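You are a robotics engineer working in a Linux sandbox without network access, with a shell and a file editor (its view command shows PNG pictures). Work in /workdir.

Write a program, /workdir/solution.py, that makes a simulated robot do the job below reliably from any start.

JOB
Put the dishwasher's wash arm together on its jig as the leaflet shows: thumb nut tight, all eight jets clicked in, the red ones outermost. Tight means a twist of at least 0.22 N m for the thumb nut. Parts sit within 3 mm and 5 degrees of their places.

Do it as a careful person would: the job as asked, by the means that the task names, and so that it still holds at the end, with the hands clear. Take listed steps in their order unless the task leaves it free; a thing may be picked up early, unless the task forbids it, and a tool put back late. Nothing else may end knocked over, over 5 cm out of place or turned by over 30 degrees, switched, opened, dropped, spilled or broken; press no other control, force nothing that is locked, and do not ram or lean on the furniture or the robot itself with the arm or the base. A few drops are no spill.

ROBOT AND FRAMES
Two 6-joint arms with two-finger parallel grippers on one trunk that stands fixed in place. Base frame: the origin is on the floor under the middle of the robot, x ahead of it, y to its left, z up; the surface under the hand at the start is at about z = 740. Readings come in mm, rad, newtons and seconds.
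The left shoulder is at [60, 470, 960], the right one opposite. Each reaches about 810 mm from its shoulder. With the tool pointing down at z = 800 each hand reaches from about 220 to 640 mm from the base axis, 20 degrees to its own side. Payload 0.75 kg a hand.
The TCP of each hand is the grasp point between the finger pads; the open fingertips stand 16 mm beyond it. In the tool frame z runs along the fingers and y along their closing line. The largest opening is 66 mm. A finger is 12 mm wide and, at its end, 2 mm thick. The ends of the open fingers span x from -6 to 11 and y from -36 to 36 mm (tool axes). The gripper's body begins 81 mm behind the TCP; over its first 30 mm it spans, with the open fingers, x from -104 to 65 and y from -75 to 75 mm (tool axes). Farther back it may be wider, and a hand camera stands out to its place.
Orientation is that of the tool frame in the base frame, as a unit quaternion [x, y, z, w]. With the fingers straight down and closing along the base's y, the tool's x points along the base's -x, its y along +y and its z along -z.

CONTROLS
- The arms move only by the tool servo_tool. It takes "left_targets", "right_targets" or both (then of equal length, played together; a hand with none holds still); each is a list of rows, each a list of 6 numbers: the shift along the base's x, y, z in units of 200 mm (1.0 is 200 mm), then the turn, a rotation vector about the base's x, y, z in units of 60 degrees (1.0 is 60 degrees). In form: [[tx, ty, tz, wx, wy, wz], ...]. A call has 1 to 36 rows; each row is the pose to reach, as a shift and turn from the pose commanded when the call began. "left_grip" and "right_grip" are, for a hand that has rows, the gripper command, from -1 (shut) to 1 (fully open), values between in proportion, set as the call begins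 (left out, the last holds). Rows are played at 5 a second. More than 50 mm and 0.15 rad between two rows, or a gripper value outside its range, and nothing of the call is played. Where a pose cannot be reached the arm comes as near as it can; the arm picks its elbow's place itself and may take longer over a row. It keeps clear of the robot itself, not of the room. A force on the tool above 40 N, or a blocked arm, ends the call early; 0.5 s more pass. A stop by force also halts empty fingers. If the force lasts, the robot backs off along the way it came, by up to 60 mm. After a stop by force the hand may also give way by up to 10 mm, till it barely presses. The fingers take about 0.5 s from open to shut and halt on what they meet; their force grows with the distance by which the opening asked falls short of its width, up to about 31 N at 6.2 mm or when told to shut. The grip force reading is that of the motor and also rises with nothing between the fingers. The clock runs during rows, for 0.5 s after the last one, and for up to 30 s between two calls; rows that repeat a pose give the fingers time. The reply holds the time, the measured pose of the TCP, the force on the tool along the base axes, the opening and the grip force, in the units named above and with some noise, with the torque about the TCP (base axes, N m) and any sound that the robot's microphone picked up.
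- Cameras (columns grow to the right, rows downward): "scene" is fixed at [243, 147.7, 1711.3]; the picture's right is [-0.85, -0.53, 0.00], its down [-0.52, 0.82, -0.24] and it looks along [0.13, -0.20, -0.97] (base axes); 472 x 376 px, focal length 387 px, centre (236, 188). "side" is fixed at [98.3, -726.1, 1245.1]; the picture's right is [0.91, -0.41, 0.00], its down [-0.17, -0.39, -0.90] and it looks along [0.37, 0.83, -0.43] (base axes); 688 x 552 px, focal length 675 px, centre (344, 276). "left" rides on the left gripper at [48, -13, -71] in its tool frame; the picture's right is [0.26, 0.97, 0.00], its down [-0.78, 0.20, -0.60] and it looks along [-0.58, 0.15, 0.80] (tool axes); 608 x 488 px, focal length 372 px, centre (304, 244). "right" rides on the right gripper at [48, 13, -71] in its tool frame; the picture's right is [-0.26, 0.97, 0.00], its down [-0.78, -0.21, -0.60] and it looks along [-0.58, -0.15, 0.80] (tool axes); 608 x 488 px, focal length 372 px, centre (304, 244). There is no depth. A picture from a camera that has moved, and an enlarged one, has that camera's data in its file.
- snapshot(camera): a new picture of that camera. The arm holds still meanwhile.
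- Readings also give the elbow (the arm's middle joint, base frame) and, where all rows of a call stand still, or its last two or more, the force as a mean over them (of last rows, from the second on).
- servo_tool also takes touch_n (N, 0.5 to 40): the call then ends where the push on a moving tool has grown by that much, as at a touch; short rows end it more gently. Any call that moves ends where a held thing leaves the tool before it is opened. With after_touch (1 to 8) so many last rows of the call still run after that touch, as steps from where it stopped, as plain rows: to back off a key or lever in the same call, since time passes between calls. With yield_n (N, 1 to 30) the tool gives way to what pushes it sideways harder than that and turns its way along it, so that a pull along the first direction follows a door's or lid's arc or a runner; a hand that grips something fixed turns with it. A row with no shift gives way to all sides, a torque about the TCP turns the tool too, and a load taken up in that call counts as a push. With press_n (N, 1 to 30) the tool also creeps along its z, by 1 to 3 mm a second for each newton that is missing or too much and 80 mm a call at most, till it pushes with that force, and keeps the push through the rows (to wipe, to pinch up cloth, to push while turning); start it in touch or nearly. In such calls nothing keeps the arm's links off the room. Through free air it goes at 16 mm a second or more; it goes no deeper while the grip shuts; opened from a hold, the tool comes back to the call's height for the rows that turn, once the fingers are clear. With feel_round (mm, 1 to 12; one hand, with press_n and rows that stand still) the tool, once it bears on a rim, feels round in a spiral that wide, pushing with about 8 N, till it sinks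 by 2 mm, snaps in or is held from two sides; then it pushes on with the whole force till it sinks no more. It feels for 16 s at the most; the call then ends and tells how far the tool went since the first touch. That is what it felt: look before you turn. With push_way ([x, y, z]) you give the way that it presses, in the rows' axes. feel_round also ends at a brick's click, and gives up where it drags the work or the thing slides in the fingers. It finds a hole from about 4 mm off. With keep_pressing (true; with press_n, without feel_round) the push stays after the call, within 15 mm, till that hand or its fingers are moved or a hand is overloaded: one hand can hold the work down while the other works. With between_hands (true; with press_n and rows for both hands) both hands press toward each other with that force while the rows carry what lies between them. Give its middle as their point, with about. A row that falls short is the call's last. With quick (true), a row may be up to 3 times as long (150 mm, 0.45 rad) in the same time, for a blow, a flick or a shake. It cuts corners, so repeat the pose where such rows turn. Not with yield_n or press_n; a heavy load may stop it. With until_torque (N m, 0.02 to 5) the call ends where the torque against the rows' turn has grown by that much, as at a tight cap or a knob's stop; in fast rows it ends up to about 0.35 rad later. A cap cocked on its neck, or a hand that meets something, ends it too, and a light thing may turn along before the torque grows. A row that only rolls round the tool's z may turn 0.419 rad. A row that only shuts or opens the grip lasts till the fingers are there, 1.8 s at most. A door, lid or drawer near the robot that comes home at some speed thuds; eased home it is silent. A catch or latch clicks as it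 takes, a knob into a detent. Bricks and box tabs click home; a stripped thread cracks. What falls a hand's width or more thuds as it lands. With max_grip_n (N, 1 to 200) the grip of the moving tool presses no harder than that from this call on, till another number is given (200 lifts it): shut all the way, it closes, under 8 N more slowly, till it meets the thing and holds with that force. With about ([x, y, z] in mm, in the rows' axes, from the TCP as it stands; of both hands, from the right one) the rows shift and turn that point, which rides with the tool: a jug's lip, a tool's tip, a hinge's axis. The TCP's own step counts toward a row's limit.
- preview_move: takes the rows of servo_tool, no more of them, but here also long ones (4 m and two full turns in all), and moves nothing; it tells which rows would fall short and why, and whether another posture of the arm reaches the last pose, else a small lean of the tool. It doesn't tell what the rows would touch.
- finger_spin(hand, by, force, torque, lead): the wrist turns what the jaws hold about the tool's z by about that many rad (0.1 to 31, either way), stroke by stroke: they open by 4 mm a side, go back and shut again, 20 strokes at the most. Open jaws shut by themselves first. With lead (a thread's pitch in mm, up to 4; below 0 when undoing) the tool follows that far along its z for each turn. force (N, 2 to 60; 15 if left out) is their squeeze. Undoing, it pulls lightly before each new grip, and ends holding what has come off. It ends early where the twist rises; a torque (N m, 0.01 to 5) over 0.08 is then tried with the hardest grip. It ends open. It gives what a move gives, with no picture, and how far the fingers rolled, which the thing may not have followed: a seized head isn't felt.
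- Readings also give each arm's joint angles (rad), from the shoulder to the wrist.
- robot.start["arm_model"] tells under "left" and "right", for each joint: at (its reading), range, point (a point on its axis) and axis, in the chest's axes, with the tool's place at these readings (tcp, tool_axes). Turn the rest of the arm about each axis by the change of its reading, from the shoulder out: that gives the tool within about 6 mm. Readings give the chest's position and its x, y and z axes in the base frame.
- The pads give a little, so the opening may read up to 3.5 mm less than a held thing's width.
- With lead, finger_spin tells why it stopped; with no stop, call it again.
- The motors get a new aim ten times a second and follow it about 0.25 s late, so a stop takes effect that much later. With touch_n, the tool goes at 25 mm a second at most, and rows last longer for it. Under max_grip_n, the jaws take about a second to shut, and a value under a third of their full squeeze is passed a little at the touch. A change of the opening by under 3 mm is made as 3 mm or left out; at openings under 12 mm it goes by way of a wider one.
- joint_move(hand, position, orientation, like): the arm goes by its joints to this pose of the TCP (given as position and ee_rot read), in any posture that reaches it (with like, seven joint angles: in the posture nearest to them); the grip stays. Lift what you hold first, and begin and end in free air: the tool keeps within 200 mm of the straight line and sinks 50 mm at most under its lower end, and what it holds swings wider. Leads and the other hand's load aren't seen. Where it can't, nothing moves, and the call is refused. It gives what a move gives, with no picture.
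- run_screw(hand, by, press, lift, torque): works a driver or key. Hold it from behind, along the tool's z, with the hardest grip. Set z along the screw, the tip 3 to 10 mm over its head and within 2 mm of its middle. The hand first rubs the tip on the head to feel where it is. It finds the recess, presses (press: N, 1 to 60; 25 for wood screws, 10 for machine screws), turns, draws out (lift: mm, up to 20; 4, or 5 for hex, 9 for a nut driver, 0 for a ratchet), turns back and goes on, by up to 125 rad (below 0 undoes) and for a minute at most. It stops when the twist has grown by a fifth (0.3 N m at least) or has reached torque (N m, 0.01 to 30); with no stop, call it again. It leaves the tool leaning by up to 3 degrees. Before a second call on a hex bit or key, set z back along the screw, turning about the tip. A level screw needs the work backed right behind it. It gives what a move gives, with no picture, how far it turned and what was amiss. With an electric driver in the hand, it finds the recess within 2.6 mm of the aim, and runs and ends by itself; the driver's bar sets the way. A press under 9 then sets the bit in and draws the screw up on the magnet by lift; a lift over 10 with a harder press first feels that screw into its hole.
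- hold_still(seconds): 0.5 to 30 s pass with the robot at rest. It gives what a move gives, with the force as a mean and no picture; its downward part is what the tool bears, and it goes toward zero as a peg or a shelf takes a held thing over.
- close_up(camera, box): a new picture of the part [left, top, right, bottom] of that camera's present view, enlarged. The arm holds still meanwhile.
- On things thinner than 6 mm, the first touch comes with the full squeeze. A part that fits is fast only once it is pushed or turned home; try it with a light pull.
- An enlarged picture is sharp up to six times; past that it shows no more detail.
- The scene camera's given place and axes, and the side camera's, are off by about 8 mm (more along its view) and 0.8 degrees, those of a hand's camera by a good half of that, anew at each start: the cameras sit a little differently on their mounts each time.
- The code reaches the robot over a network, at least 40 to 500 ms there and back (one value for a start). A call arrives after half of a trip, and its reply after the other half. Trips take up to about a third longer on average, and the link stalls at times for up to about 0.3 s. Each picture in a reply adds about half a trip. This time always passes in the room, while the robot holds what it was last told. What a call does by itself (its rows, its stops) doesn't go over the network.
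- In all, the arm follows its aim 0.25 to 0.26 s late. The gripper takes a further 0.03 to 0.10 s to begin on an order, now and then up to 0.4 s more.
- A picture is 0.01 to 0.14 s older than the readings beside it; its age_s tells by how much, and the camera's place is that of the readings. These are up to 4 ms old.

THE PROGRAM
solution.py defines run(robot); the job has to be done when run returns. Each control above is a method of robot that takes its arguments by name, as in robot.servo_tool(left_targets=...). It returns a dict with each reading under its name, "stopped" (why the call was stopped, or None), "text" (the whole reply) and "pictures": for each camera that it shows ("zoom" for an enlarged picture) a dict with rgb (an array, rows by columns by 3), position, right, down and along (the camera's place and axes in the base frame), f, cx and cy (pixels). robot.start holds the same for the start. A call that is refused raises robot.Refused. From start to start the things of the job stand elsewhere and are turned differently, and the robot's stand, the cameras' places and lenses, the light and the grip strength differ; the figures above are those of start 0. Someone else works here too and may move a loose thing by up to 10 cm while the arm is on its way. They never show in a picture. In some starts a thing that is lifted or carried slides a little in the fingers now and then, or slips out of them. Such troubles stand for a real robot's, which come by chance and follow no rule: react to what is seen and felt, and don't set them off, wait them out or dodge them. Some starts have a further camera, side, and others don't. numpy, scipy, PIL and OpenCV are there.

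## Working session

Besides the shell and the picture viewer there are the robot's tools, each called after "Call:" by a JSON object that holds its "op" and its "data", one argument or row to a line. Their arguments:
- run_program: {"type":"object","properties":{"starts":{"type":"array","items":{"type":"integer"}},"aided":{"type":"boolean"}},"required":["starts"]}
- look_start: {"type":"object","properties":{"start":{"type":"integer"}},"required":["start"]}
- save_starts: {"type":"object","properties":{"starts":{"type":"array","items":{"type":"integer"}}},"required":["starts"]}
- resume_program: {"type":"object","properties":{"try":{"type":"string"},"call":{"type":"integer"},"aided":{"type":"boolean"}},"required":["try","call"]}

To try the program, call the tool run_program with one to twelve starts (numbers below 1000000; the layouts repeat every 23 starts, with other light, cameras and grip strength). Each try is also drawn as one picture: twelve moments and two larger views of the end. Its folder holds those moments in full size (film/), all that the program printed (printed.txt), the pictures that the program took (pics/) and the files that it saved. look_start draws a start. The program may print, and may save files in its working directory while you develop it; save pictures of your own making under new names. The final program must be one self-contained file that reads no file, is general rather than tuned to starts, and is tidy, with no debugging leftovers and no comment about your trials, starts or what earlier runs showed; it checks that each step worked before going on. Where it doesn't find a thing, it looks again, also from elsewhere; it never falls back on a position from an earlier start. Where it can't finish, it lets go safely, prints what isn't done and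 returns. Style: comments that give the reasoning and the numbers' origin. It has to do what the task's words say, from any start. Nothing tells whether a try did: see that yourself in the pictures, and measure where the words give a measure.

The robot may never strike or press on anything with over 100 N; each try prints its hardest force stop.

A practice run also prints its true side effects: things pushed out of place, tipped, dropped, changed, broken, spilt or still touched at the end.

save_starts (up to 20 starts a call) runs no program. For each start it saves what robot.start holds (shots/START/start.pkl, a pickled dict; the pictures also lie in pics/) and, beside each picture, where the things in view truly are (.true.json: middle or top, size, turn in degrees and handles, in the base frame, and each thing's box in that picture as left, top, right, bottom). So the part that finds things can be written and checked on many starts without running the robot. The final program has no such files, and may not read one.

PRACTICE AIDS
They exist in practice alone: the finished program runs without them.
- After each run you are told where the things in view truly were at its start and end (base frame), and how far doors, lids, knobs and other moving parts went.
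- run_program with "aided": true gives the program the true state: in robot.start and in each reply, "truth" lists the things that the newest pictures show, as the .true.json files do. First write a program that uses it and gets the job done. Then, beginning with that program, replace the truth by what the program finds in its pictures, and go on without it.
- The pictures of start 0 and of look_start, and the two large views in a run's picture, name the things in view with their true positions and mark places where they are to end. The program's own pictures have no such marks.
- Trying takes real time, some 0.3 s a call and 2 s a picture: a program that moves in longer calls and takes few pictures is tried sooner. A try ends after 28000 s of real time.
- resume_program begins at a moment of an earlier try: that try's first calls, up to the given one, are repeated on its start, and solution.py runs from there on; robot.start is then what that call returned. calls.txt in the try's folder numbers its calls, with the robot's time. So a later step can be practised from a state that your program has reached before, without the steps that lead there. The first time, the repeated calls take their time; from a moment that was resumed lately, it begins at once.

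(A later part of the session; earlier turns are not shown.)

```bash
cd /workdir; cat src/p1_base.py src/p2_shapes.py src/p4_arm.py
```

```text
import copy
import itertools

import cv2
import numpy as np
from scipy.spatial import ConvexHull
from scipy.spatial.transform import Rotation

X_AXIS, Y_AXIS, UP = np.eye(3)
DEG = np.pi / 180


def log(*a, **k): pass
def state(*a, **k): pass
def checkpoint(*a, **k): pass


# ---------------------------------------------------------------- poses (4 x 4 matrices, mm)

def unit(v):
    return np.asarray(v, float) / (np.linalg.norm(v) + 1e-12)


def turn(vector):
    """Rotation matrix of a rotation vector."""
    return cv2.Rodrigues(np.array(vector, float).reshape(3))[0]


def turn_of(R):
    """Rotation vector of a rotation matrix."""
    return Rotation.from_matrix(R).as_rotvec()


def angle_between(a, b):
    return float(np.arccos(np.clip(unit(a) @ unit(b), -1, 1)))


def heading(angle):
    return np.array([np.cos(angle), np.sin(angle), 0.0])


def pose(p=(0, 0, 0), R=None):
    T = np.eye(4)
    T[:3, 3] = p
    if R is not None:
        T[:3, :3] = R
    return T


def inverse(T):
    return pose(-T[:3, :3].T @ T[:3, 3], T[:3, :3].T)


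def apply(T, points):
    return np.asarray(points, float) @ T[:3, :3].T + T[:3, 3]


def nudged(T, step):
    """T shifted by step[:3] and turned about its own origin by step[3:] (outer axes)."""
    return pose(T[:3, 3] + step[:3], turn(step[3:]) @ T[:3, :3])


def shifted(T, shift):
    return pose(T[:3, 3] + shift, T[:3, :3])


def step_between(A, B):
    """The step for which nudged(A, step) is B."""
    return np.r_[B[:3, 3] - A[:3, 3], turn_of(B[:3, :3] @ A[:3, :3].T)]


def turned_about(T, point, vector):
    R = turn(vector)
    return pose(point + R @ (T[:3, 3] - point), R @ T[:3, :3])


def axes_along(z, y=None):
    """Right-handed axes with this z, and a y as near to the given one as can be."""
    z = unit(z)
    if y is None:
        y = np.cross(UP, z) if abs(z[2]) < 0.9 else Y_AXIS
    x = unit(np.cross(y, z))
    return np.column_stack([x, np.cross(z, x), z])


# ---------------------------------------------------------------- shapes of the things

class Shape:
    """What a thing shows (edges, sampled each mm) and what it fills (convex solids)."""

    def __init__(self):
        self.edges = np.zeros((0, 7))      # point, tangent, count along the edge
        self.cones = []                    # (z0, r0, z1, r1): their outline depends on the eye
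        self.solids = []                   # planes (n, d), inside where n.x + d < 0
        self.hulls = []                    # the corners of each solid
        self.bore = None                   # (z0, z1, r) of a hole that one can see through
        self.corners = np.zeros((0, 3))

    def line(self, a, b):
        self.edges = np.vstack([self.edges, line_samples(a, b)])
        return self

    def circle(self, z, r, x=0.0, y=0.0):
        n = max(12, int(2 * np.pi * r))
        a = np.arange(n) * 2 * np.pi / n
        self.edges = np.vstack([self.edges, np.column_stack(
            [x + r * np.cos(a), y + r * np.sin(a), np.full(n, z), -np.sin(a), np.cos(a), 0 * a, np.arange(n)])])
        return self

    def rectangle(self, z, hx, hy, x=0.0, rounding=0.0):
        for s in (-1, 1):
            self.line([x - hx + rounding, s * hy, z], [x + hx - rounding, s * hy, z])
            self.line([x + s * hx, rounding - hy, z], [x + s * hx, hy - rounding, z])
        return self

    def hull(self, points):
        planes = ConvexHull(points).equations
        self.solids.append(planes[np.unique(np.round(planes, 4), axis=0, return_index=True)[1]])
        self.hulls.append(points)
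        self.corners = np.vstack(self.hulls)
        self.low, self.high = self.corners.min(0), self.corners.max(0)
        return self

    def box(self, xs, ys, zs):
        return self.hull(np.array([[x, y, z] for x in xs for y in ys for z in zs], float))

    def lathe(self, profile, rims):
        """A round, convex piece about z from (z, radius) pairs; rims lists those that show as a circle."""
        a = np.arange(16) * np.pi / 8
        self.hull(np.array([[r * np.cos(t), r * np.sin(t), z] for z, r in profile for t in a]))
        self.cones += [(*low, *high) for low, high in zip(profile, profile[1:])]
        for i in rims:
            self.circle(*profile[i])
        return self

    def bored(self, z0, z1, r):
        """Seen from above, a round part's tilt shows best in where the lower end of its bore lies."""
        self.bore = z0, z1, r
        return self.circle(z0, r)

    def skin(self, spacing):
        """Points all over its surface."""
        points = []
        for corners in self.hulls:
            for a, b, c in corners[ConvexHull(corners).simplices]:
                n = int(2 * max(np.linalg.norm([a - b, b - c, c - a], axis=1)) / spacing) + 1
                i, j = np.triu_indices(n + 1)
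                points.append(a + np.outer(i, b - a) / n + np.outer(n - j, c - a) / n)
        points = np.vstack(points)
        return np.vstack([self.corners, points[np.unique(np.round(points / spacing), axis=0, return_index=True)[1]]])

    def samples(self, eye):
        """All edge samples as seen from eye (own frame): the fixed ones and the round outlines."""
        out = [self.edges]
        for z0, r0, z1, r1 in self.cones:
            cosine = (r0 + (r1 - r0) / (z1 - z0) * (eye[2] - z0)) / (np.hypot(*eye[:2]) + 1e-9)
            if abs(cosine) < 1:
                for s in (-1, 1):
                    u = heading(np.arctan2(eye[1], eye[0]) + s * np.arccos(cosine))
                    out.append(line_samples(r0 * u + z0 * UP, r1 * u + z1 * UP))
        return np.vstack(out)


def line_samples(a, b):
    a, b = np.array(a, float), np.array(b, float)
    n = max(1, int(np.linalg.norm(b - a)))
    k = np.arange(n)
    return np.column_stack([a + np.outer((k + 0.5) / n, b - a), np.tile(unit(b - a), (n, 1)), k])


# The dimensions (mm) were measured on enlarged pictures of the parts. Each thing has its origin
# in the middle of its underside, a jet in the middle of its head's cylinder, z from stem to tip.
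HUB_TOP, FLANGE, BAR, ARM_HEIGHT, RING_HEIGHT, SPINDLE_TOP = 30.0, 8.0, 18.0, 28.0, 12.0, 91.3
BLUE_HOLES, RED_HOLES = (-118, -82, -46, 46, 82, 118), (-154, 154)
JET_RADIUS, JET_END, JET_SHOULDER, JET_TIP = 8.5, -16.5, -6.5, 11.5


def jig_shape():
    s = Shape().box((-114.2, 114.2), (-34.4, 34.4), (0, 6)).rectangle(6, 114.2, 34.4)
    s.lathe([(6, 20), (HUB_TOP, 20)], [1]).lathe([(HUB_TOP, 4.9), (90, 4.9), (SPINDLE_TOP, 4)], [0, 2])
    for x in (-98, 98):
        s.box((x - 4.3, x + 4.3), (-23, 23), (6, 37.5)).rectangle(6, 4.3, 23, x)
        for side in (-1, 1):
            s.circle(8, 3.9, np.sign(x) * 60, side * 25)
            s.hull(np.array([[x + dx, side * y, z] for dx in (-4.3, 4.3) for y in (16.6, 23) for z in (37.5, 45)]
                            + [[x + dx, side * y, 51.4] for dx in (-2.5, 2.5) for y in (20.5, 23)]))
            for dx in (-4.3, 4.3):
                s.line([x + dx, side * 23, 6], [x + dx, side * 23, 45])
                s.line([x + dx, side * 16.6, 37.5], [x + dx, side * 16.6, 45])
            s.line([x + side * 4.3, -16.6, 37.5], [x + side * 4.3, 16.6, 37.5])
    return s


def arm_shape():
    s = Shape().box((-172, 172), (-16, 16), (0, BAR)).rectangle(BAR, 172, 15.8, rounding=8)
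    s.lathe([(BAR, 15.8), (ARM_HEIGHT, 15.8)], [1])
    for x in BLUE_HOLES + RED_HOLES:
        s.circle(BAR, 6.05 if x in RED_HOLES else 4.63, x)
    return s


def drainer_shape():
    s = Shape().box((-90, 90), (-42, 42), (0, 16)).rectangle(16, 90, 42).rectangle(0, 90, 42)
    for x in (-70.5, -23.5, 23.5, 70.5):       # the holes that look the same either way round
        s.circle(16, 5.03, x, np.sign(x) * 23.5)
    return s


def jet_shape(stem):
    return (Shape().lathe([(JET_END, stem - 1.38), (JET_END + 2.5, stem), (JET_SHOULDER, stem)], [0])
            .lathe([(JET_SHOULDER, JET_RADIUS), (6.5, JET_RADIUS), (JET_TIP, 5.0)], [0, 1, 2]))


SHAPES = {
    "jig": jig_shape(),
    "wash arm": arm_shape(),
    "drainer": drainer_shape(),
    "mat": Shape().box((-256, 256), (-190, 190), (-3, -1)).rectangle(0, 256, 190, rounding=16),
    "tray": Shape().box((-63, 63), (-53, 53), (0, 31)),
    "bush": Shape().lathe([(0, 17), (FLANGE, 17)], [0, 1]).lathe([(FLANGE, 9), (32.6, 9), (34, 7.8)], [1])
    .circle(34, 5.3),
    "thrust ring": Shape().lathe([(0, 16), (RING_HEIGHT, 16)], [0, 1]).circle(RING_HEIGHT, 6.1)
    .bored(0.8, 11.2, 5.3),
    "thumb nut": Shape().lathe([(0, 11), (6, 11)], [0]).lathe([(6, 17.3), (18, 16.8)], [0, 1]).circle(18, 6.3)
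    .bored(0.6, 17, 5),
    "blue jet": jet_shape(4.5),
    "red jet": jet_shape(6.05),
}


def finger_corners(gap, side, back):
    """Corners of a finger's section, back mm behind its end, in the tool frame.

    The finger is a wedge; the slopes were fitted to its outline in the hand camera."""
    return np.array([[x, side * (gap / 2 + y), 16 - back]
                     for x in (FINGER_X - 5 - 0.384 * back, FINGER_X + 5 + 0.192 * back)
                     for y in (0.108 * back - 0.07, 1.4 + 0.445 * back)])


FINGER_X = 4.2


def finger_shape(gap):
    s = Shape()
    for side in (-1, 1):
        end, middle, root = (finger_corners(gap, side, back) for back in (0, 42, 58))
        s.hull(np.vstack([end, middle]))
        # The rounded root bulges toward the camera; it only hides, its outline isn't used.
        s.hull(np.vstack([middle] + [root + [dx, 0, dz] for dx in (0, 9) for dz in (4, -14)]))
        s.line(end[0], middle[0]).line(end[3], middle[3]).line(end[0], end[2]).line(end[1], end[3])
    return s


def hand_skins():
    """Points on one finger (shut, on the +y side) and on the rest of the hand, in the tool frame.

    The body's boxes were read off pictures of the hand: rail, wrist, the block at -x, the camera."""
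    finger = Shape().hull(np.vstack([finger_corners(0, 1, back) for back in (0, 30)])).skin(2.5)
    root = Shape().hull(np.vstack([finger_corners(0, 1, back) for back in (30, 52)])).box((-22, 24), (4, 28), (-70, -36))
    body = (Shape().box((-24, 24), (-76, 76), (-102, -66)).box((-30, 26), (-32, 32), (-215, -102))
            .box((-108, -60), (-24, 24), (-140, -92)).box((-60, -30), (-20, 20), (-140, -108))
            .box((24, 66), (-24, 24), (-94, -66)))
    return np.vstack([finger, root.skin(7)]), body.skin(11), body.corners


FINGER_SKIN, BODY_SKIN, BODY_CORNERS = hand_skins()


class Thing:
    def __init__(self, kind, T, shape=None):
        self.kind, self.T, self.shape = kind, T, shape or SHAPES[kind]
        self.fitted = False                # sits in its place of the assembly

    @property
    def p(self):
        return self.T[:3, 3]

    @property
    def axis(self):
        return self.T[:3, 2]

    def moved(self, T):
        """A stand-in of this thing at another pose."""
        return Thing(self.kind, T, self.shape)

    def ball(self):
        low, high = self.shape.low, self.shape.high
        return apply(self.T, (low + high) / 2), np.linalg.norm(high - low) / 2

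    def distance(self, points):
        """About how far the points are outside it (below 0: inside)."""
        local = apply(inverse(self.T), points)
        return np.min([(local @ P[:, :3].T + P[:, 3]).max(-1) for P in self.shape.solids], axis=0)


# ---------------------------------------------------------------- the arms

class Trouble(Exception):
    """A step didn't work out; whoever catches it looks again and tries anew."""


class Rethink(Trouble):
    """A closer look has spoilt a plan; the map is still good."""


def about(axis, angle):
    """Rotation matrices about x, y or z (0, 1, 2), for one angle or many."""
    angle = np.asarray(angle, float)
    R = np.zeros(angle.shape + (3, 3))
    i, j = (axis + 1) % 3, (axis + 2) % 3
    R[..., axis, axis] = 1
    R[..., i, i] = R[..., j, j] = np.cos(angle)
    R[..., j, i], R[..., i, j] = np.sin(angle), -np.sin(angle)
    return R


JOINTS = [0, 1, 3, 4, 5, 6]            # of the seven readings; the third joint doesn't move


class Kinematics:
    """Waist, shoulder, elbow and a wrist of three joints that meet in a point.

    The angles are: the arm's bearing, the upper arm's lean, the elbow's bend (0: straight),
    forearm roll, wrist pitch and tool roll. Sizes and ranges come from the robot's arm model."""

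    def __init__(self, start, hand):
        model = start["arm_model"][hand]
        shoulder, elbow, wrist = (np.array(model["point"][i]) for i in (1, 3, 5))
        self.shoulder = shoulder + start["chest position"]
        self.upper, self.fore = np.linalg.norm(elbow - shoulder), np.linalg.norm(wrist - elbow)
        self.tool = np.linalg.norm(model["tcp"] - wrist)
        crank = angle_between(elbow - shoulder, UP) * np.sign(model["at"][1] + 0.2) - model["at"][1]
        self.zero = np.array([0, crank, -crank, 0, 0, 0])
        mirror = np.sign(model["axis"][0][2])
        self.signs = np.array([mirror, 1, 1, mirror, 1, mirror])
        self.low, self.high = np.array(model["range"])[JOINTS].T + self.zero
        # A nearly straight elbow or wrist counts as an end, too: there the joints race for a small move,
        # and their friction reads as a large force.
        self.low[[2, 3, 4]], self.high[3] = (0.38, -2.2, 0.15), 2.2

    def from_readings(self, angles, position):
        """The angles as read (to 0.5 mrad), made finer by the position, which is read to 0.1 mm."""
        q = np.array(angles)[JOINTS] * self.signs + self.zero
        J = self.jacobian(q)[:3]
        return q + J.T @ np.linalg.solve(J @ J.T + 100 ** 2 * np.eye(3), position - self.forward(q)[0][:3, 3])

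    def forward(self, q):
        """The tool's pose, and a point on each joint's axis with that axis."""
        waist = about(2, q[0])
        fore = waist @ about(1, q[1] + q[2] - np.pi / 2)
        rolled = fore @ about(0, q[3])
        hand = rolled @ about(1, q[4]) @ about(0, q[5])
        elbow = self.shoulder + self.upper * (waist @ about(1, q[1]))[:, 2]
        wrist = elbow + self.fore * fore[:, 0]
        T = pose(wrist + self.tool * hand[:, 0], hand[:, ::-1] * [-1, 1, 1])
        return (T, np.array([self.shoulder, self.shoulder, elbow, wrist, wrist, wrist]),
                np.array([UP, waist[:, 1], waist[:, 1], fore[:, 0], rolled[:, 1], hand[:, 0]]))

    def jacobian(self, q):
        T, points, axes = self.forward(q)
        return np.vstack([np.cross(axes, T[:3, 3] - points).T, axes.T])

    def joints(self, T):
        """The angles for one tool pose or many, with the elbow up and the wrist pitched down."""
        R = T[..., :3, :3]
        v = T[..., :3, 3] - self.tool * R[..., 2] - self.shoulder
        far = np.linalg.norm(v, axis=-1)
        bend = np.arccos(np.clip((far ** 2 - self.upper ** 2 - self.fore ** 2) / (2 * self.upper * self.fore), -1, 1))
        lean = np.arccos(v[..., 2] / far) - np.arctan2(self.fore * np.sin(bend), self.upper + self.fore * np.cos(bend))
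        bearing = np.arctan2(v[..., 1], v[..., 0])
        fore = about(2, bearing) @ about(1, lean + bend - np.pi / 2)
        W = np.swapaxes(fore, -1, -2) @ (R[..., ::-1] * [1, 1, -1])
< truncated lines 373-395 >
...4, 0.004, 0.004], [0.4, 0.4, 0.4, 0.0015, 0.0015, 0.0015]]

    def __init__(self, kinematics):
        self.kinematics = kinematics
        self.x, self.P, self.last = np.zeros(len(self.SPREAD)), np.diag(self.SPREAD ** 2), None

    def kept(self, q):
        return 0.0 if self.last is None else np.exp(-np.linalg.norm(q - self.last) / 0.7)

    def effects(self, q):
        T, points, axes = self.kinematics.forward(q)
        p, R, J = T[:3, 3], T[:3, :3], self.kinematics.jacobian(q)
        foot = np.block([[np.eye(3), np.cross(np.eye(3)[:2], p - points[0]).T], [np.zeros((3, 3)), np.eye(3)[:, :2]]])
        lever = (np.cross(p - points, -UP) * axes).sum(1) / [1, 500, 300, 200, 200, 1]
        return np.hstack([J, np.kron(np.eye(2), R)[:, :5], foot, (J * lever)[:, [1, 2, 4]], np.eye(6)])

    def state_at(self, q):
        fade = np.r_[np.ones(len(self.x) - 6), np.full(6, self.kept(q))]
        return self.x * fade, self.P * np.outer(fade, fade) + np.diag((1 - fade ** 2) * self.SPREAD ** 2)

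    def error(self, q):
        return self.effects(q) @ self.state_at(q)[0]

    def rough_joints(self, tools):
        """The readings at which the tool truly has these poses (many at once), good to about 2 mm."""
        joints, tool, foot, sag = np.split(self.x, [6, 11, 16, 19])[:4]
        foot = shifted(turned_about(pose(), self.kinematics.shoulder, np.r_[foot[3:], 0]), foot[:3])
        q = self.kinematics.joints(inverse(foot) @ tools @ inverse(pose(tool[:3], turn(np.r_[tool[3:], 0]))))
        return q - joints - [0, sag[0], sag[1], 0, sag[2] / 2, 0]

    def doubt(self, q):
        """Covariance of the true tool pose."""
        A = self.effects(q)
        return A @ self.state_at(q)[1] @ A.T

    def loosen(self, share):
        """Takes back some of the trust in what was learnt."""
        self.P = self.P + np.diag((share * self.SPREAD) ** 2)

    def learn(self, q, change, covariance):
        """Takes in a fit that began at the expected pose, with doubt(q) as its prior."""
        A, (x, P) = self.effects(q), self.state_at(q)
        S = A @ P @ A.T
        gain = P @ A.T @ np.linalg.inv(S)
        self.x, self.P, self.last = x + gain @ change, P - gain @ (S - covariance) @ gain.T, q


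def nominal_mount(hand):
    """The hand camera in the tool frame, as the robot's description gives it."""
    s = 1 if hand == "right" else -1
    axes = [[-0.256 * s, 0.967, 0], [-0.776, -0.205 * s, -0.597], [-0.577, -0.153 * s, 0.802]]
    return pose([48, 12.7 * s, -71], Rotation.from_matrix(np.transpose(axes)).as_matrix())


# A joint stays put till its command leads it by about this much (rad; from slow moves to and fro).
PLAY = np.array([2.5, 16, 6, 2, 2, 3]) / 1000
LEAD = np.array([12, 40, 25, 15, 25, 15]) / 1000       # in free air it never leads by more
STIFFNESS = np.array([250, 275, 390, 61, 135, 40]) * 1000.0      # N mm a rad, from pushes on the jig
TOUCH = 4.5                            # N; in free air the joints' friction reads as up to 2.5
STILL = np.array([0.4, 1.5, 0.8, 2, 2, 4]) / 1000      # less than this is no move of a joint


def eased(rows):
    """Shares of a way, one a row, that start and end gently and go 1 / rows of it at the fastest."""
    n = int(np.pi / 2 * rows) + 1
    return 0.5 - 0.5 * np.cos(np.pi * np.arange(1, n + 1) / n)


class Arm:
    """One arm. All poses that go in and out are true ones, in the frame of the table's map."""

    def __init__(self, robot, hand):
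        self.robot, self.hand, self.reply = robot, hand, robot.start
        self.kinematics = Kinematics(robot.start, hand)
        self.calibration = Calibration(self.kinematics)
        self.mount, self.mount_support = nominal_mount(hand), 0.0
        self.lead = np.zeros(6)            # how far the command is ahead of the joints
        self.side = np.zeros(6)            # the way that each joint moved last
        self.held, self.hold, self.in_hand = None, None, None
        self.parked = self.calibrated = self.snapped = False

    # --- readings

    def reading(self, name):
        return self.reply[f"{self.hand}_{name}"]

    @property
    def gap(self):
        return self.reading("finger_gap")

    @property
    def q(self):
        return self.kinematics.from_readings(self.reading("joint angles"), self.reading("position"))

    @property
    def T(self):
        return self.pose_at(self.q)

    def pose_at(self, q):
        return nudged(self.kinematics.forward(q)[0], self.calibration.error(q))

    def joints_for(self, T):
        q = self.kinematics.joints(T)
        for _ in range(3):
            error = self.calibration.error(q)
            q = self.kinematics.joints(pose(T[:3, 3] - error[:3], turn(-error[3:]) @ T[:3, :3]))
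        return q

    def holds(self):
        """Whether the fingers are still on the thing; the pads give by up to 3.5 mm."""
        return self.held is not None and self.gap > self.hold.width - 5

    def masks(self):
        """What hides the bench from the hand's camera."""
        fingers = Thing("fingers", self.T, finger_shape(self.gap))
        return [fingers] + ([self.held.moved(self.T @ self.in_hand)] if self.held else [])

    # --- moving

    def send(self, commands, **options):
        """Plays joint commands as rows, from the command that stands; returns why it stopped, if so."""
        base = self.q + self.lead
        options = {f"{self.hand}_grip" if k == "grip" else k: v for k, v in options.items()}
        for i in range(0, len(commands), 20):
            start = self.kinematics.forward(base)[0]
            rows = [(step_between(start, self.kinematics.forward(c)[0]) / np.repeat([200, np.pi / 3], 3)).tolist()
                    for c in commands[i:i + 20]]
            self.reply = self.robot.servo_tool(**{f"{self.hand}_targets": rows}, **options)
            self.snapped |= any(line.startswith("heard") and "snap" in line for line in self.reply["text"].splitlines())
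            if self.reply["stopped"]:
                self.lead = np.zeros(6)
                return self.reply["stopped"]
            base = commands[i:i + 20][-1]
        self.lead = np.clip(base - self.q, -0.2, 0.2)
        return None

    def filled(self, commands):
        """The commands with others put in between, to keep each row within the robot's 50 mm and 0.15 rad."""
        out, waiting = [self.q + self.lead], commands[::-1]
        while waiting:
            step = step_between(self.kinematics.forward(out[-1])[0], self.kinematics.forward(waiting[-1])[0])
            n = int(max(np.linalg.norm(step[:3]) / 47, np.linalg.norm(step[3:]) / 0.14, np.abs(waiting[-1] - out[-1]).max() / 0.3))
            if n:
                waiting.append(out[-1] + (waiting[-1] - out[-1]) / (n + 1))
            else:
                out.append(waiting.pop())
        return out[1:]

    def play(self, path, wait=1, share=1.0, **options):
        """Moves through joint angles, one a row; returns why it stopped, if so.

        A joint that turns back is led through this share of its play."""
        if len(path) > 1:
            # The command isn't reported, and pressing moves it; this keeps the reckoning from drifting.
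            self.lead = np.clip(self.lead, -LEAD, LEAD)
        before, side, commands = self.q, self.side, []
        for q in path:
            side = np.where(np.abs(q - before) > STILL, np.sign(q - before), side)
            commands.append(q + self.lead + share * PLAY * (side - self.side))
            before = q
        stop = self.send(self.filled(commands + commands[-1:] * wait), **options)
        self.side = side
        return stop

    def follow(self, path, wait=1, share=1.0):
        stop = self.play(path, wait, share)
        if stop:
            raise Trouble(f"the {self.hand} arm was {stop}")

    def nearest_joints(self, T):
        return np.clip(self.joints_for(T), self.kinematics.low + 0.01, self.kinematics.high - 0.01)

    def line(self, start, T, mm=12.0, rad=0.07):
        """Joint angles along the straight way from start to T."""
        step = step_between(start, T)
        shares = eased(max(np.linalg.norm(step[:3]) / mm, np.linalg.norm(step[3:]) / rad))
        return [self.nearest_joints(nudged(start, step * share)) for share in shares]

    def sweep(self, start, q):
        """Joint angles along the straight way in joint space, at up to 40 mm or 0.13 rad a row."""
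        rates = [self.kinematics.jacobian(start + share * (q - start)) @ (q - start) for share in (0.2, 0.5, 0.8)]
        rows = max(max(np.linalg.norm(r[:3]) / 55, np.linalg.norm(r[3:]) / 0.17) for r in rates)
        return [start + share * (q - start) for share in eased(rows)]

    def move(self, T, mm=12.0):
        """Goes straight to T through free air; it ends some millimetres off."""
        self.follow(self.line(self.T, T, mm))

    def step(self, change):
        """A small step (see nudged). The joints' own jolts loosen them, so half the play is enough."""
        q, lead, side = self.q, self.lead, self.side
        weight = np.repeat([1, 40], 3)         # a degree of lean counts as 0.7 mm
        J = self.kinematics.jacobian(q) * weight[:, None]
        wanted, downward = np.linalg.solve(J, weight * change), np.linalg.solve(J, np.r_[-UP, 0, 0, 0])
        # On the way down the wrist makes a small correction rather than that the shoulder or elbow turn back.
        free = (PLAY < 0.005) | (wanted * downward > 0) | (np.abs(wanted) > 0.012) | (change[2] > 0)
        wanted[free], wanted[~free] = np.linalg.lstsq(J[:, free], weight * change, rcond=None)[0], 0
        self.follow([q + wanted], wait=0, share=0.5)
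        stuck = (np.abs(self.q - q) < 2 * STILL) & (PLAY > 0.01)
        self.side = np.where(stuck, np.clip(side + (self.lead - lead) / PLAY, -1, 1), self.side)

    def steer(self, T, drop):
        """One step toward T, down by drop at most. Each new aim is about 0.4 mm off at random, so
        the step takes out only 0.6 of the error; that holds the tool within about 0.6 mm of its line."""
        change = 0.6 * step_between(self.T, T)
        change[2] = max(1.25 * change[2], -drop)
        self.step(change)

    def reach(self, T, within=0.9, room=4.0, early=2.5):
        """Comes down to T, the last 22 mm less than room off its line; a touch up to early mm over T ends it.

        Fingers that land on something higher up are lifted off it and come down anew; if they keep landing
        only a little higher, it is the map's height that is off."""
        touch, bumps = np.clip(self.reading("wrist_force")[2] + 4, TOUCH + 2, 10), 0
        for _ in range(24):
            miss = step_between(self.T, T)
            aside, height, felt = np.hypot(*miss[:2]), -miss[2], self.reading("wrist_force")[2] > touch
            if aside < 1.5 * within and abs(height) < within or felt and height < early + 2 * bumps and aside < 3:
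                break
            log('   r', miss[:3], np.array(self.reading('wrist_force')), (self.lead * 1000).round(), self.side)
            if felt:
                bumps += 1
                self.move(shifted(self.T, 10 * UP), 5)
                if bumps > 2:
                    raise Rethink(f"the {self.hand} hand lands on something")
            else:
                lined_up = aside < min(1.5 + height / 4, max(0.8 * room, 0.9) + max(height - 22, 0) / 3)
                self.steer(T, 5.0 if lined_up else 1.0)
        log('reach', _, step_between(self.T, T) * [1, 1, 1, 57, 57, 57])
        if np.linalg.norm((self.T - T)[:3, 3]) > 3 + max(within, early + 2 * bumps):
            raise Trouble(f"the {self.hand} hand doesn't get to its place")

    def press(self, T, point, force, seated=-np.inf):
        """Goes down the vertical through T against up to that force at the point (tool frame), till a snap
        or till it bears on something less than seated mm over T. Then eases off; returns the hardest push.

        A command straight below would push sideways about as hard, so each joint gets its share of the load."""
        def loaded(load):
            return self.kinematics.jacobian(self.q).T @ np.r_[load, np.cross(self.T[:3, :3] @ point, load)] / STIFFNESS

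        hardest = 0.0
        for count in range(40):
            felt, miss = np.array(self.reading("wrist_force")), step_between(self.T, T)
            hardest, change = max(hardest, felt[2]), 0.4 * miss * [1, 1, 0, 1, 1, 1]
            if self.snapped or felt[2] > (TOUCH + 0.5 if -miss[2] < seated else force - 1.5) or miss[2] > 7:
                break
            if felt[2] < TOUCH - 1:
                self.step(change - np.r_[0, 0, np.clip(-miss[2] / 2, 2, 3 + 3 * count), 0, 0, 0])
            else:
                change[3:] += 0.008 * (-1) ** count * UP       # a slight twist to and fro frees a wedge
                steering = np.linalg.solve(self.kinematics.jacobian(self.q), change)
                if self.send([self.q + self.lead + steering + loaded(np.r_[0.3 * felt[:2], -min(force - felt[2], 6)])]):
                    return force
            log('press', state(self, T, True))
        self.send([self.q + self.lead + loaded(0.75 * felt)])
        log('eased', state(self, T, True))
        return hardest

    def grip(self, gap, force=200, wait=4):
        """Asks for an opening (mm; 0 shuts with the given force) while the arm stays as it is."""
        self.send([self.q + self.lead] * wait, grip=float(np.clip(gap / 33 - 1, -1, 1)), max_grip_n=force)

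    def view(self):
        return View(self.robot.snapshot(camera=self.hand)["pictures"][self.hand], self.T @ self.mount)

    def find_mount(self):
        """Finds where the camera sits on the hand, from the fingers' outlines at several openings."""
        # The camera is said to be off by some 5 mm, more along its view: these shifts span three times that.
        shifts = np.array(list(itertools.product(range(-16, 17), range(-16, 17), range(-24, 25, 3))), float)
        given, sights, scores, results = nominal_mount(self.hand), {}, 0.0, []
        for gap in (8, 22, 36, 50):
            self.grip(gap)
            view, fingers = self.view(), Thing("fingers", pose(), finger_shape(self.gap))
            view.T, sights[view] = given, [fingers]
            scores = scores + shift_scores(view, fingers, shifts)
        for _ in range(4):
            shift = shifts[scores.argmax()]
            scores[np.linalg.norm((shifts - shift) * [1, 1, 0.5], axis=1) < 3.1] = -np.inf
            for view in sights:
                view.T = given @ pose(shift)
            support = fit(sights, {tuple(sights): np.diag([4, 4, 4, 0.008, 0.008, 0.008])}, WIDE[2:] + FINE)[0]
            results.append((np.mean([share for share, _ in support.values()]), view.T))
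        log('mount', self.hand, [round(r[0], 2) for r in results], step_between(given, max(results, key=lambda r: r[0])[1]) * [1, 1, 1, 57, 57, 57])
        self.mount_support, self.mount = max(results + [(self.mount_support, self.mount)], key=lambda r: r[0])
```

```bash
cd /workdir; sed -n 78,104p src/p4_arm.py; cat src/p8_moves.py
```

```text
        return np.stack([bearing, lean, bend, np.arctan2(W[..., 1, 0], -W[..., 2, 0]),
                         np.arccos(np.clip(W[..., 0, 0], -1, 1)), np.arctan2(W[..., 0, 1], W[..., 0, 2])], axis=-1)

    def slack(self, q):
        """The least angle left to a joint's end."""
        return np.minimum(q - self.low, self.high - q).min(-1)

    def deck_room(self, q):
        """How far the hand is from the deck that the arms stand on. Previews of moves put the zone that
        the robot keeps out of at 122 mm before and 135 mm below the shoulders; 4 mm are added."""
        finger = FINGER_SKIN + 20 * Y_AXIS
        points = apply(self.forward(q)[0], np.vstack([BODY_SKIN, finger, finger * [1, -1, 1]]))
        return ((points - self.shoulder)[:, [0, 2]] - [126, -131]).max(1).min()


class Calibration:
    """Learns from pictures how the true tool pose differs from the one that the motors report.

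    A Kalman filter over: an offset of each joint, of the tool, of the arm's foot, sag in
    proportion to reach, and a small rest that holds only near the posture where it was seen."""

    SPREAD = np.r_[[0.02, 0.02, 0.02, 0.04, 0.04, 0.04], [2, 2, 2, 0.01, 0.01], [15, 15, 10, 0.012, 0.012],
                   [0.004, 0.004, 0.004], [0.4, 0.4, 0.4, 0.0015, 0.0015, 0.0015]]

    def __init__(self, kinematics):
        self.kinematics = kinematics
        self.x, self.P, self.last = np.zeros(len(self.SPREAD)), np.diag(self.SPREAD ** 2), None
# ---------------------------------------------------------------- taking, carrying and setting down

class Hands:
    """The two arms at the bench. One works at a time; the other rests folded in front of the trunk."""

    def __init__(self, robot):
        self.bench = Bench(robot)
        self.arms = [Arm(robot, hand) for hand in ("left", "right")]

    def way(self, arm, T=None, q=None):
        """Joint angles up from here, across with room to spare and down to pose T (or on to the angles q)."""
        held = apply(arm.in_hand, arm.held.shape.skin(8)) if arm.held else None
        here = arm.T
        # The lower a thing is carried, the less far it rolls if it slips out.
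        for height in (38, 50, 65, 80, 100, 115, 130, 150, 180, 220) if arm.held else (60, 100, 130, 170, 220):
            up, over = (shifted(P, max(TABLE + height - P[2, 3], 0) * UP) for P in (here, here if T is None else T))
            path = arm.line(here, up, 25) if up[2, 3] > here[2, 3] else [arm.q]
            across = arm.sweep(path[-1], arm.nearest_joints(over) if q is None else q)
            spare = 12 + 2 * np.sqrt(np.trace(arm.calibration.doubt(across[-1])[:3, :3]))
            checked = across + [(a + b) / 2 for a, b in zip(across, across[1:])]
            if not self.bench.things or all(
                    self.bench.clearance(arm.pose_at(c), arm.gap, [arm.held], held, max(up[0, 3], over[0, 3]) + 40)
                    > np.clip(0.2 * height, 12, spare) and arm.kinematics.deck_room(c) > 0 for c in checked):
                break
        return path + across + (arm.line(over, T, 20) if T is not None and over[2, 3] > T[2, 3] else [])

    def park(self, arm):
        if not arm.parked:
            bearing = -1.5 if arm.hand == "left" else 1.5
            arm.follow(self.way(arm, q=np.array([bearing, -0.1, 1.6, 0, 1.64, 0])))
            arm.parked = True

    def travel(self, arm, T):
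        for other in self.arms:
            if other is not arm:
                self.park(other)
        arm.parked = False
        unsure = np.sqrt(np.trace(arm.calibration.doubt(arm.joints_for(T))[:3, :3]))
        safe = TABLE + min(40 + 10 * unsure, 120)
        if unsure > 3 and T[2, 3] < safe:      # in a posture not seen before, look before going low
            arm.follow(self.way(arm, shifted(T, (safe - T[2, 3]) * UP)))
            self.bench.look(arm)
        arm.follow(self.way(arm, T))

    def survey(self, likely=()):
        for arm in self.arms:
            self.park(arm)
        self.bench.survey(likely)

    def outlooks(self, arm, point):
        """Poses that look toward a point from three sides and, the hand rolled over, from above.
        They are high enough for an arm that is still 30 mm off."""
        shoulder = arm.kinematics.shoulder
        bearing, far = np.arctan2(*(point - shoulder)[1::-1]), min(np.hypot(*(point - shoulder)[:2]), 600)
        for ahead, height, lean, aside, roll in ((-40, 220, 20, 0, 0), (-40, 160, 35, 30, 60),
                                                 (-40, 160, 35, -30, -60), (65, 160, 40, 0, -150)):
            z = np.sin(lean * DEG) * heading(bearing + aside * DEG) - np.cos(lean * DEG) * UP
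            yield pose(np.r_[shoulder[:2], TABLE + height] + (far + ahead) * heading(bearing),
                       axes_along(z, heading(bearing + (aside + 90) * DEG)) @ turn(roll * DEG * UP))

    def calibrate(self, arm):
        outlooks = list(self.outlooks(arm, self.bench.one("jig").p))
        for T in outlooks:                     # against another background the fingers may stand out better
            if arm.mount_support < 0.88:
                self.travel(arm, T)
                arm.find_mount()
        if arm.mount_support < 0.6:
            raise Trouble(f"the {arm.hand} fingers aren't seen clearly")
        for T in outlooks:
            self.travel(arm, T)
            self.bench.look(arm)
        arm.calibrated = True

    def locate(self, arm, thing):
        """Looks down on a thing that is about to be taken, and at whether the rest is still as mapped."""
        view, support = self.bench.look(arm, thing)
        share, count = support.pop(thing)
        log('locate', thing.kind, share, count, [(t.kind, round(s, 2), n) for t, (s, n) in support.items() if s < 0.45 and n > 15])
        for other, (agreeing, shown) in support.items():
            if agreeing < 0.2 and shown > 40 and not other.fitted and self.bench.doubt(other):
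                raise Trouble(f"the {other.kind} has been moved")
        if thing.kind in JETS:
            # From afar a jet may have been taken the wrong way round, and it may have rolled since.
            others, masks = [t for t in self.bench.things if t is not thing], arm.masks()
            guesses = [thing.moved(thing.T), thing.moved(thing.T @ pose(-3 * UP, turn(np.pi * Y_AXIS)))]
            if share < 0.7 or best_jet(view, guesses, colour_mask(view, thing.kind), others, masks) is not guesses[0]:
                seen = self.bench.refind(view, thing, 70, masks)[0]
                if not seen:
                    raise Trouble(f"a {thing.kind} isn't where it was")
                log('refound', step_between(thing.T, seen.T)[:3], angle_between(thing.axis, seen.axis) / DEG, view=view, things=[seen], masks=masks)
                thing.T = seen.T
        elif share < 0.55 or count < 15:
            raise Trouble(f"the {thing.kind} isn't where it was")

    def see_held(self, arm, view=None):
        """Finds how the thing sits in the fingers, which may have let it slide or swing, or lost it."""
        thing, view = arm.held, view or arm.view()
        if not arm.holds():
            raise Trouble(f"the {thing.kind} isn't in the fingers")
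        view.T, fingers = arm.mount, [Thing("fingers", pose(), finger_shape(arm.gap + 1))]
        pivot, results = np.array([FINGER_X, 0, 14]), []
        # A squat, round part hardly shows a tilt of a few degrees; it is taken to stay much as it was.
        turns = np.diag([0.008, 0.02, 0.008] if thing.kind in ROUND else [0.03, 0.1, 0.03])
        for swing in (0, 12, -12, 25, -25):
            guess = thing.moved(turned_about(arm.in_hand, pivot, swing * DEG * Y_AXIS))
            basis = np.block([[np.diag([2, 0.4, 2]), np.cross(turns, guess.p - pivot).T], [np.zeros((3, 3)), turns]])
            results.append((fit({view: [guess]}, {guess: basis}, WIDE, masks=fingers)[0][guess][0], guess.T))
            if results[-1][0] > 0.75:
                break
        share, T = max(results, key=lambda r: r[0])
        log('held', thing.kind, [round(r[0], 2) for r in results], step_between(arm.in_hand, T) * [1, 1, 1, 57, 57, 57], view=view, things=[thing.moved(T)], masks=fingers)
        if share > 0.45:
            arm.in_hand = T
        elif arm.hold.final:
            raise Trouble(f"the {thing.kind} isn't seen in the fingers")

    def pick(self, plan):
        arm, thing, hold, stand = plan.arm, plan.thing, plan.hold, plan.pick

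        def anew():
            better = best_stand(self.bench, arm, hold, thing, [thing.T], max(2 * plan.pick.cost + 1, GOOD), stand.tool)
            if better.T is None:
                self.bench.failures.append(stand.tool)
                raise Rethink(f"the {thing.kind} can't be taken as it lies")
            return better

        arm.grip(stand.gap, wait=1)
        self.travel(arm, lookout(arm, stand.tool, thing.p))
        self.locate(arm, thing)
        stand = anew()
        arm.move(back_off(stand.tool), 18)
        share, count = self.bench.look(arm, thing)[1][thing]
        log('close', share, count)
        if share < 0.5:
            raise Rethink(f"the {thing.kind} isn't where it was")
        stand = anew()
        if abs(arm.gap - stand.gap) > 2:
            arm.grip(stand.gap)
        arm.move(shifted(stand.tool, (14 if stand.room > 4 else 28) * UP))
        self.bench.failures.append(stand.tool)
        arm.reach(stand.tool, room=stand.room)
        arm.grip(0)
        log('gripped', arm.gap, arm.reading('grasp_force'))
        arm.held, arm.hold = thing, hold
        # Closing centres the thing between the fingers.
        arm.in_hand = inverse(arm.T) @ stand.T
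        arm.in_hand[1, 3] = hold.in_hand[1, 3]
        self.lift(arm)
        self.see_held(arm)
        self.bench.failures.pop()

    def draw_out(self, arm, farthest=np.inf):
        """Shifts the held thing level to where nothing is over it, and no farther than that from the shoulder."""
        here, thing = arm.T, arm.held
        held, small = apply(arm.in_hand, thing.shape.skin(4)), self.bench.all(*JETS, *ROUND, fitted=False)

        def strain(shift):
            return (max(np.hypot(*(here[:3, 3] + shift - arm.kinematics.shoulder)[:2]) - farthest, 0) / 15) ** 2

        def room(shift, skip=()):
            way = [*np.linspace(3 * UP, shift + 3 * UP, int(np.linalg.norm(shift) / 15) + 3)[1:]]
            return min(self.bench.clearance(shifted(here, s), arm.gap, [thing, *skip], held, here[0, 3] + 40)
                       for s in way + [shift + z * UP for z in (14, 26, 40, 55)])

        def cost(shift):
            # Small loose parts may be brushed aside if need be; nothing else may.
            return 0.03 * np.linalg.norm(shift) + strain(shift) - min(room(shift), 3) - 2 * min(room(shift, small), 0)

        out = np.zeros(3)
        if room(out) < 0 or strain(out) > 1:
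            shifts = [length * heading(a * np.pi / 12) for length in (8, 16, 26, 40, 60, 85, 110) for a in range(24)]
            out = min([out] + [s for s in shifts if strain(s) <= strain(out)
                               and arm.kinematics.slack(arm.joints_for(shifted(here, s))) > 0.03], key=cost)
            log('way out', out, room(out), strain(0 * out), strain(out))
            arm.move(shifted(here, out + 4 * UP), 6)

    def lift(self, arm):
        self.draw_out(arm)
        arm.move(shifted(arm.T, 30 * UP), 8)
        if arm.held.kind == "wash arm":
            # From some 690 mm off the shoulder on, that motor stalls under this load.
            self.draw_out(arm, 650)

    def let_go(self, arm, gap):
        """Opens, notes where the thing is and lifts the fingers off it."""
        arm.held.T, arm.held, here = arm.T @ arm.in_hand, None, arm.T
        if gap > arm.gap + 7:
            arm.grip(arm.gap + 3.2)            # barely open, the fingers keep a jet from rolling off
        arm.grip(gap, wait=2)
        arm.move(shifted(here, 30 * UP), 8)

    def stand_for_held(self, arm, places, near=None):
        """The best of the places for the held thing as it now sits in the fingers."""
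        best = best_stand(self.bench, arm, arm.hold.become(arm.in_hand), arm.held, places, BEARABLE, near)
        if best.T is None:
            raise Trouble(f"the {arm.held.kind} has shifted too far in the fingers")
        return best

    def set_down(self, arm, places, near=None):
        """Lays the held thing down at one of the places."""
        thing, stand = arm.held, self.stand_for_held(arm, places, near)
        self.travel(arm, shifted(stand.tool, 16 * UP))
        self.see_held(arm, self.bench.look(arm)[0])
        stand = self.stand_for_held(arm, [stand.T], stand.tool)
        arm.reach(stand.tool, 1.2, early=8)
        self.let_go(arm, stand.gap)
        thing.T = pose(np.r_[thing.p[:2], stand.T[2, 3]], stand.T[:3, :3])

    def put_aside(self, arm):
        """Gets the hand free without letting anything fall."""
        if arm.holds():
            thing = arm.held
            spots = [] if thing.kind == "wash arm" else free_spots(self.bench, thing)
            try:
                self.set_down(arm, [T for spot in spots for T in resting_poses(thing, spot)] + [thing.T])
            except Trouble:
                if arm.holds():
                    # It sits askew in the fingers: bring it as near to the mat as the hand can go.
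                    tool = pose(np.r_[(spots + [thing.p])[0][:2] - (arm.T @ arm.in_hand - arm.T)[:2, 3], TABLE], arm.T[:3, :3])
                    while self.bench.clearance(tool, arm.gap, [thing], apply(arm.in_hand, thing.shape.corners)) < 3:
                        tool = shifted(tool, UP)
                    self.travel(arm, tool)
        arm.grip(arm.gap + 12)
        arm.held = None
```

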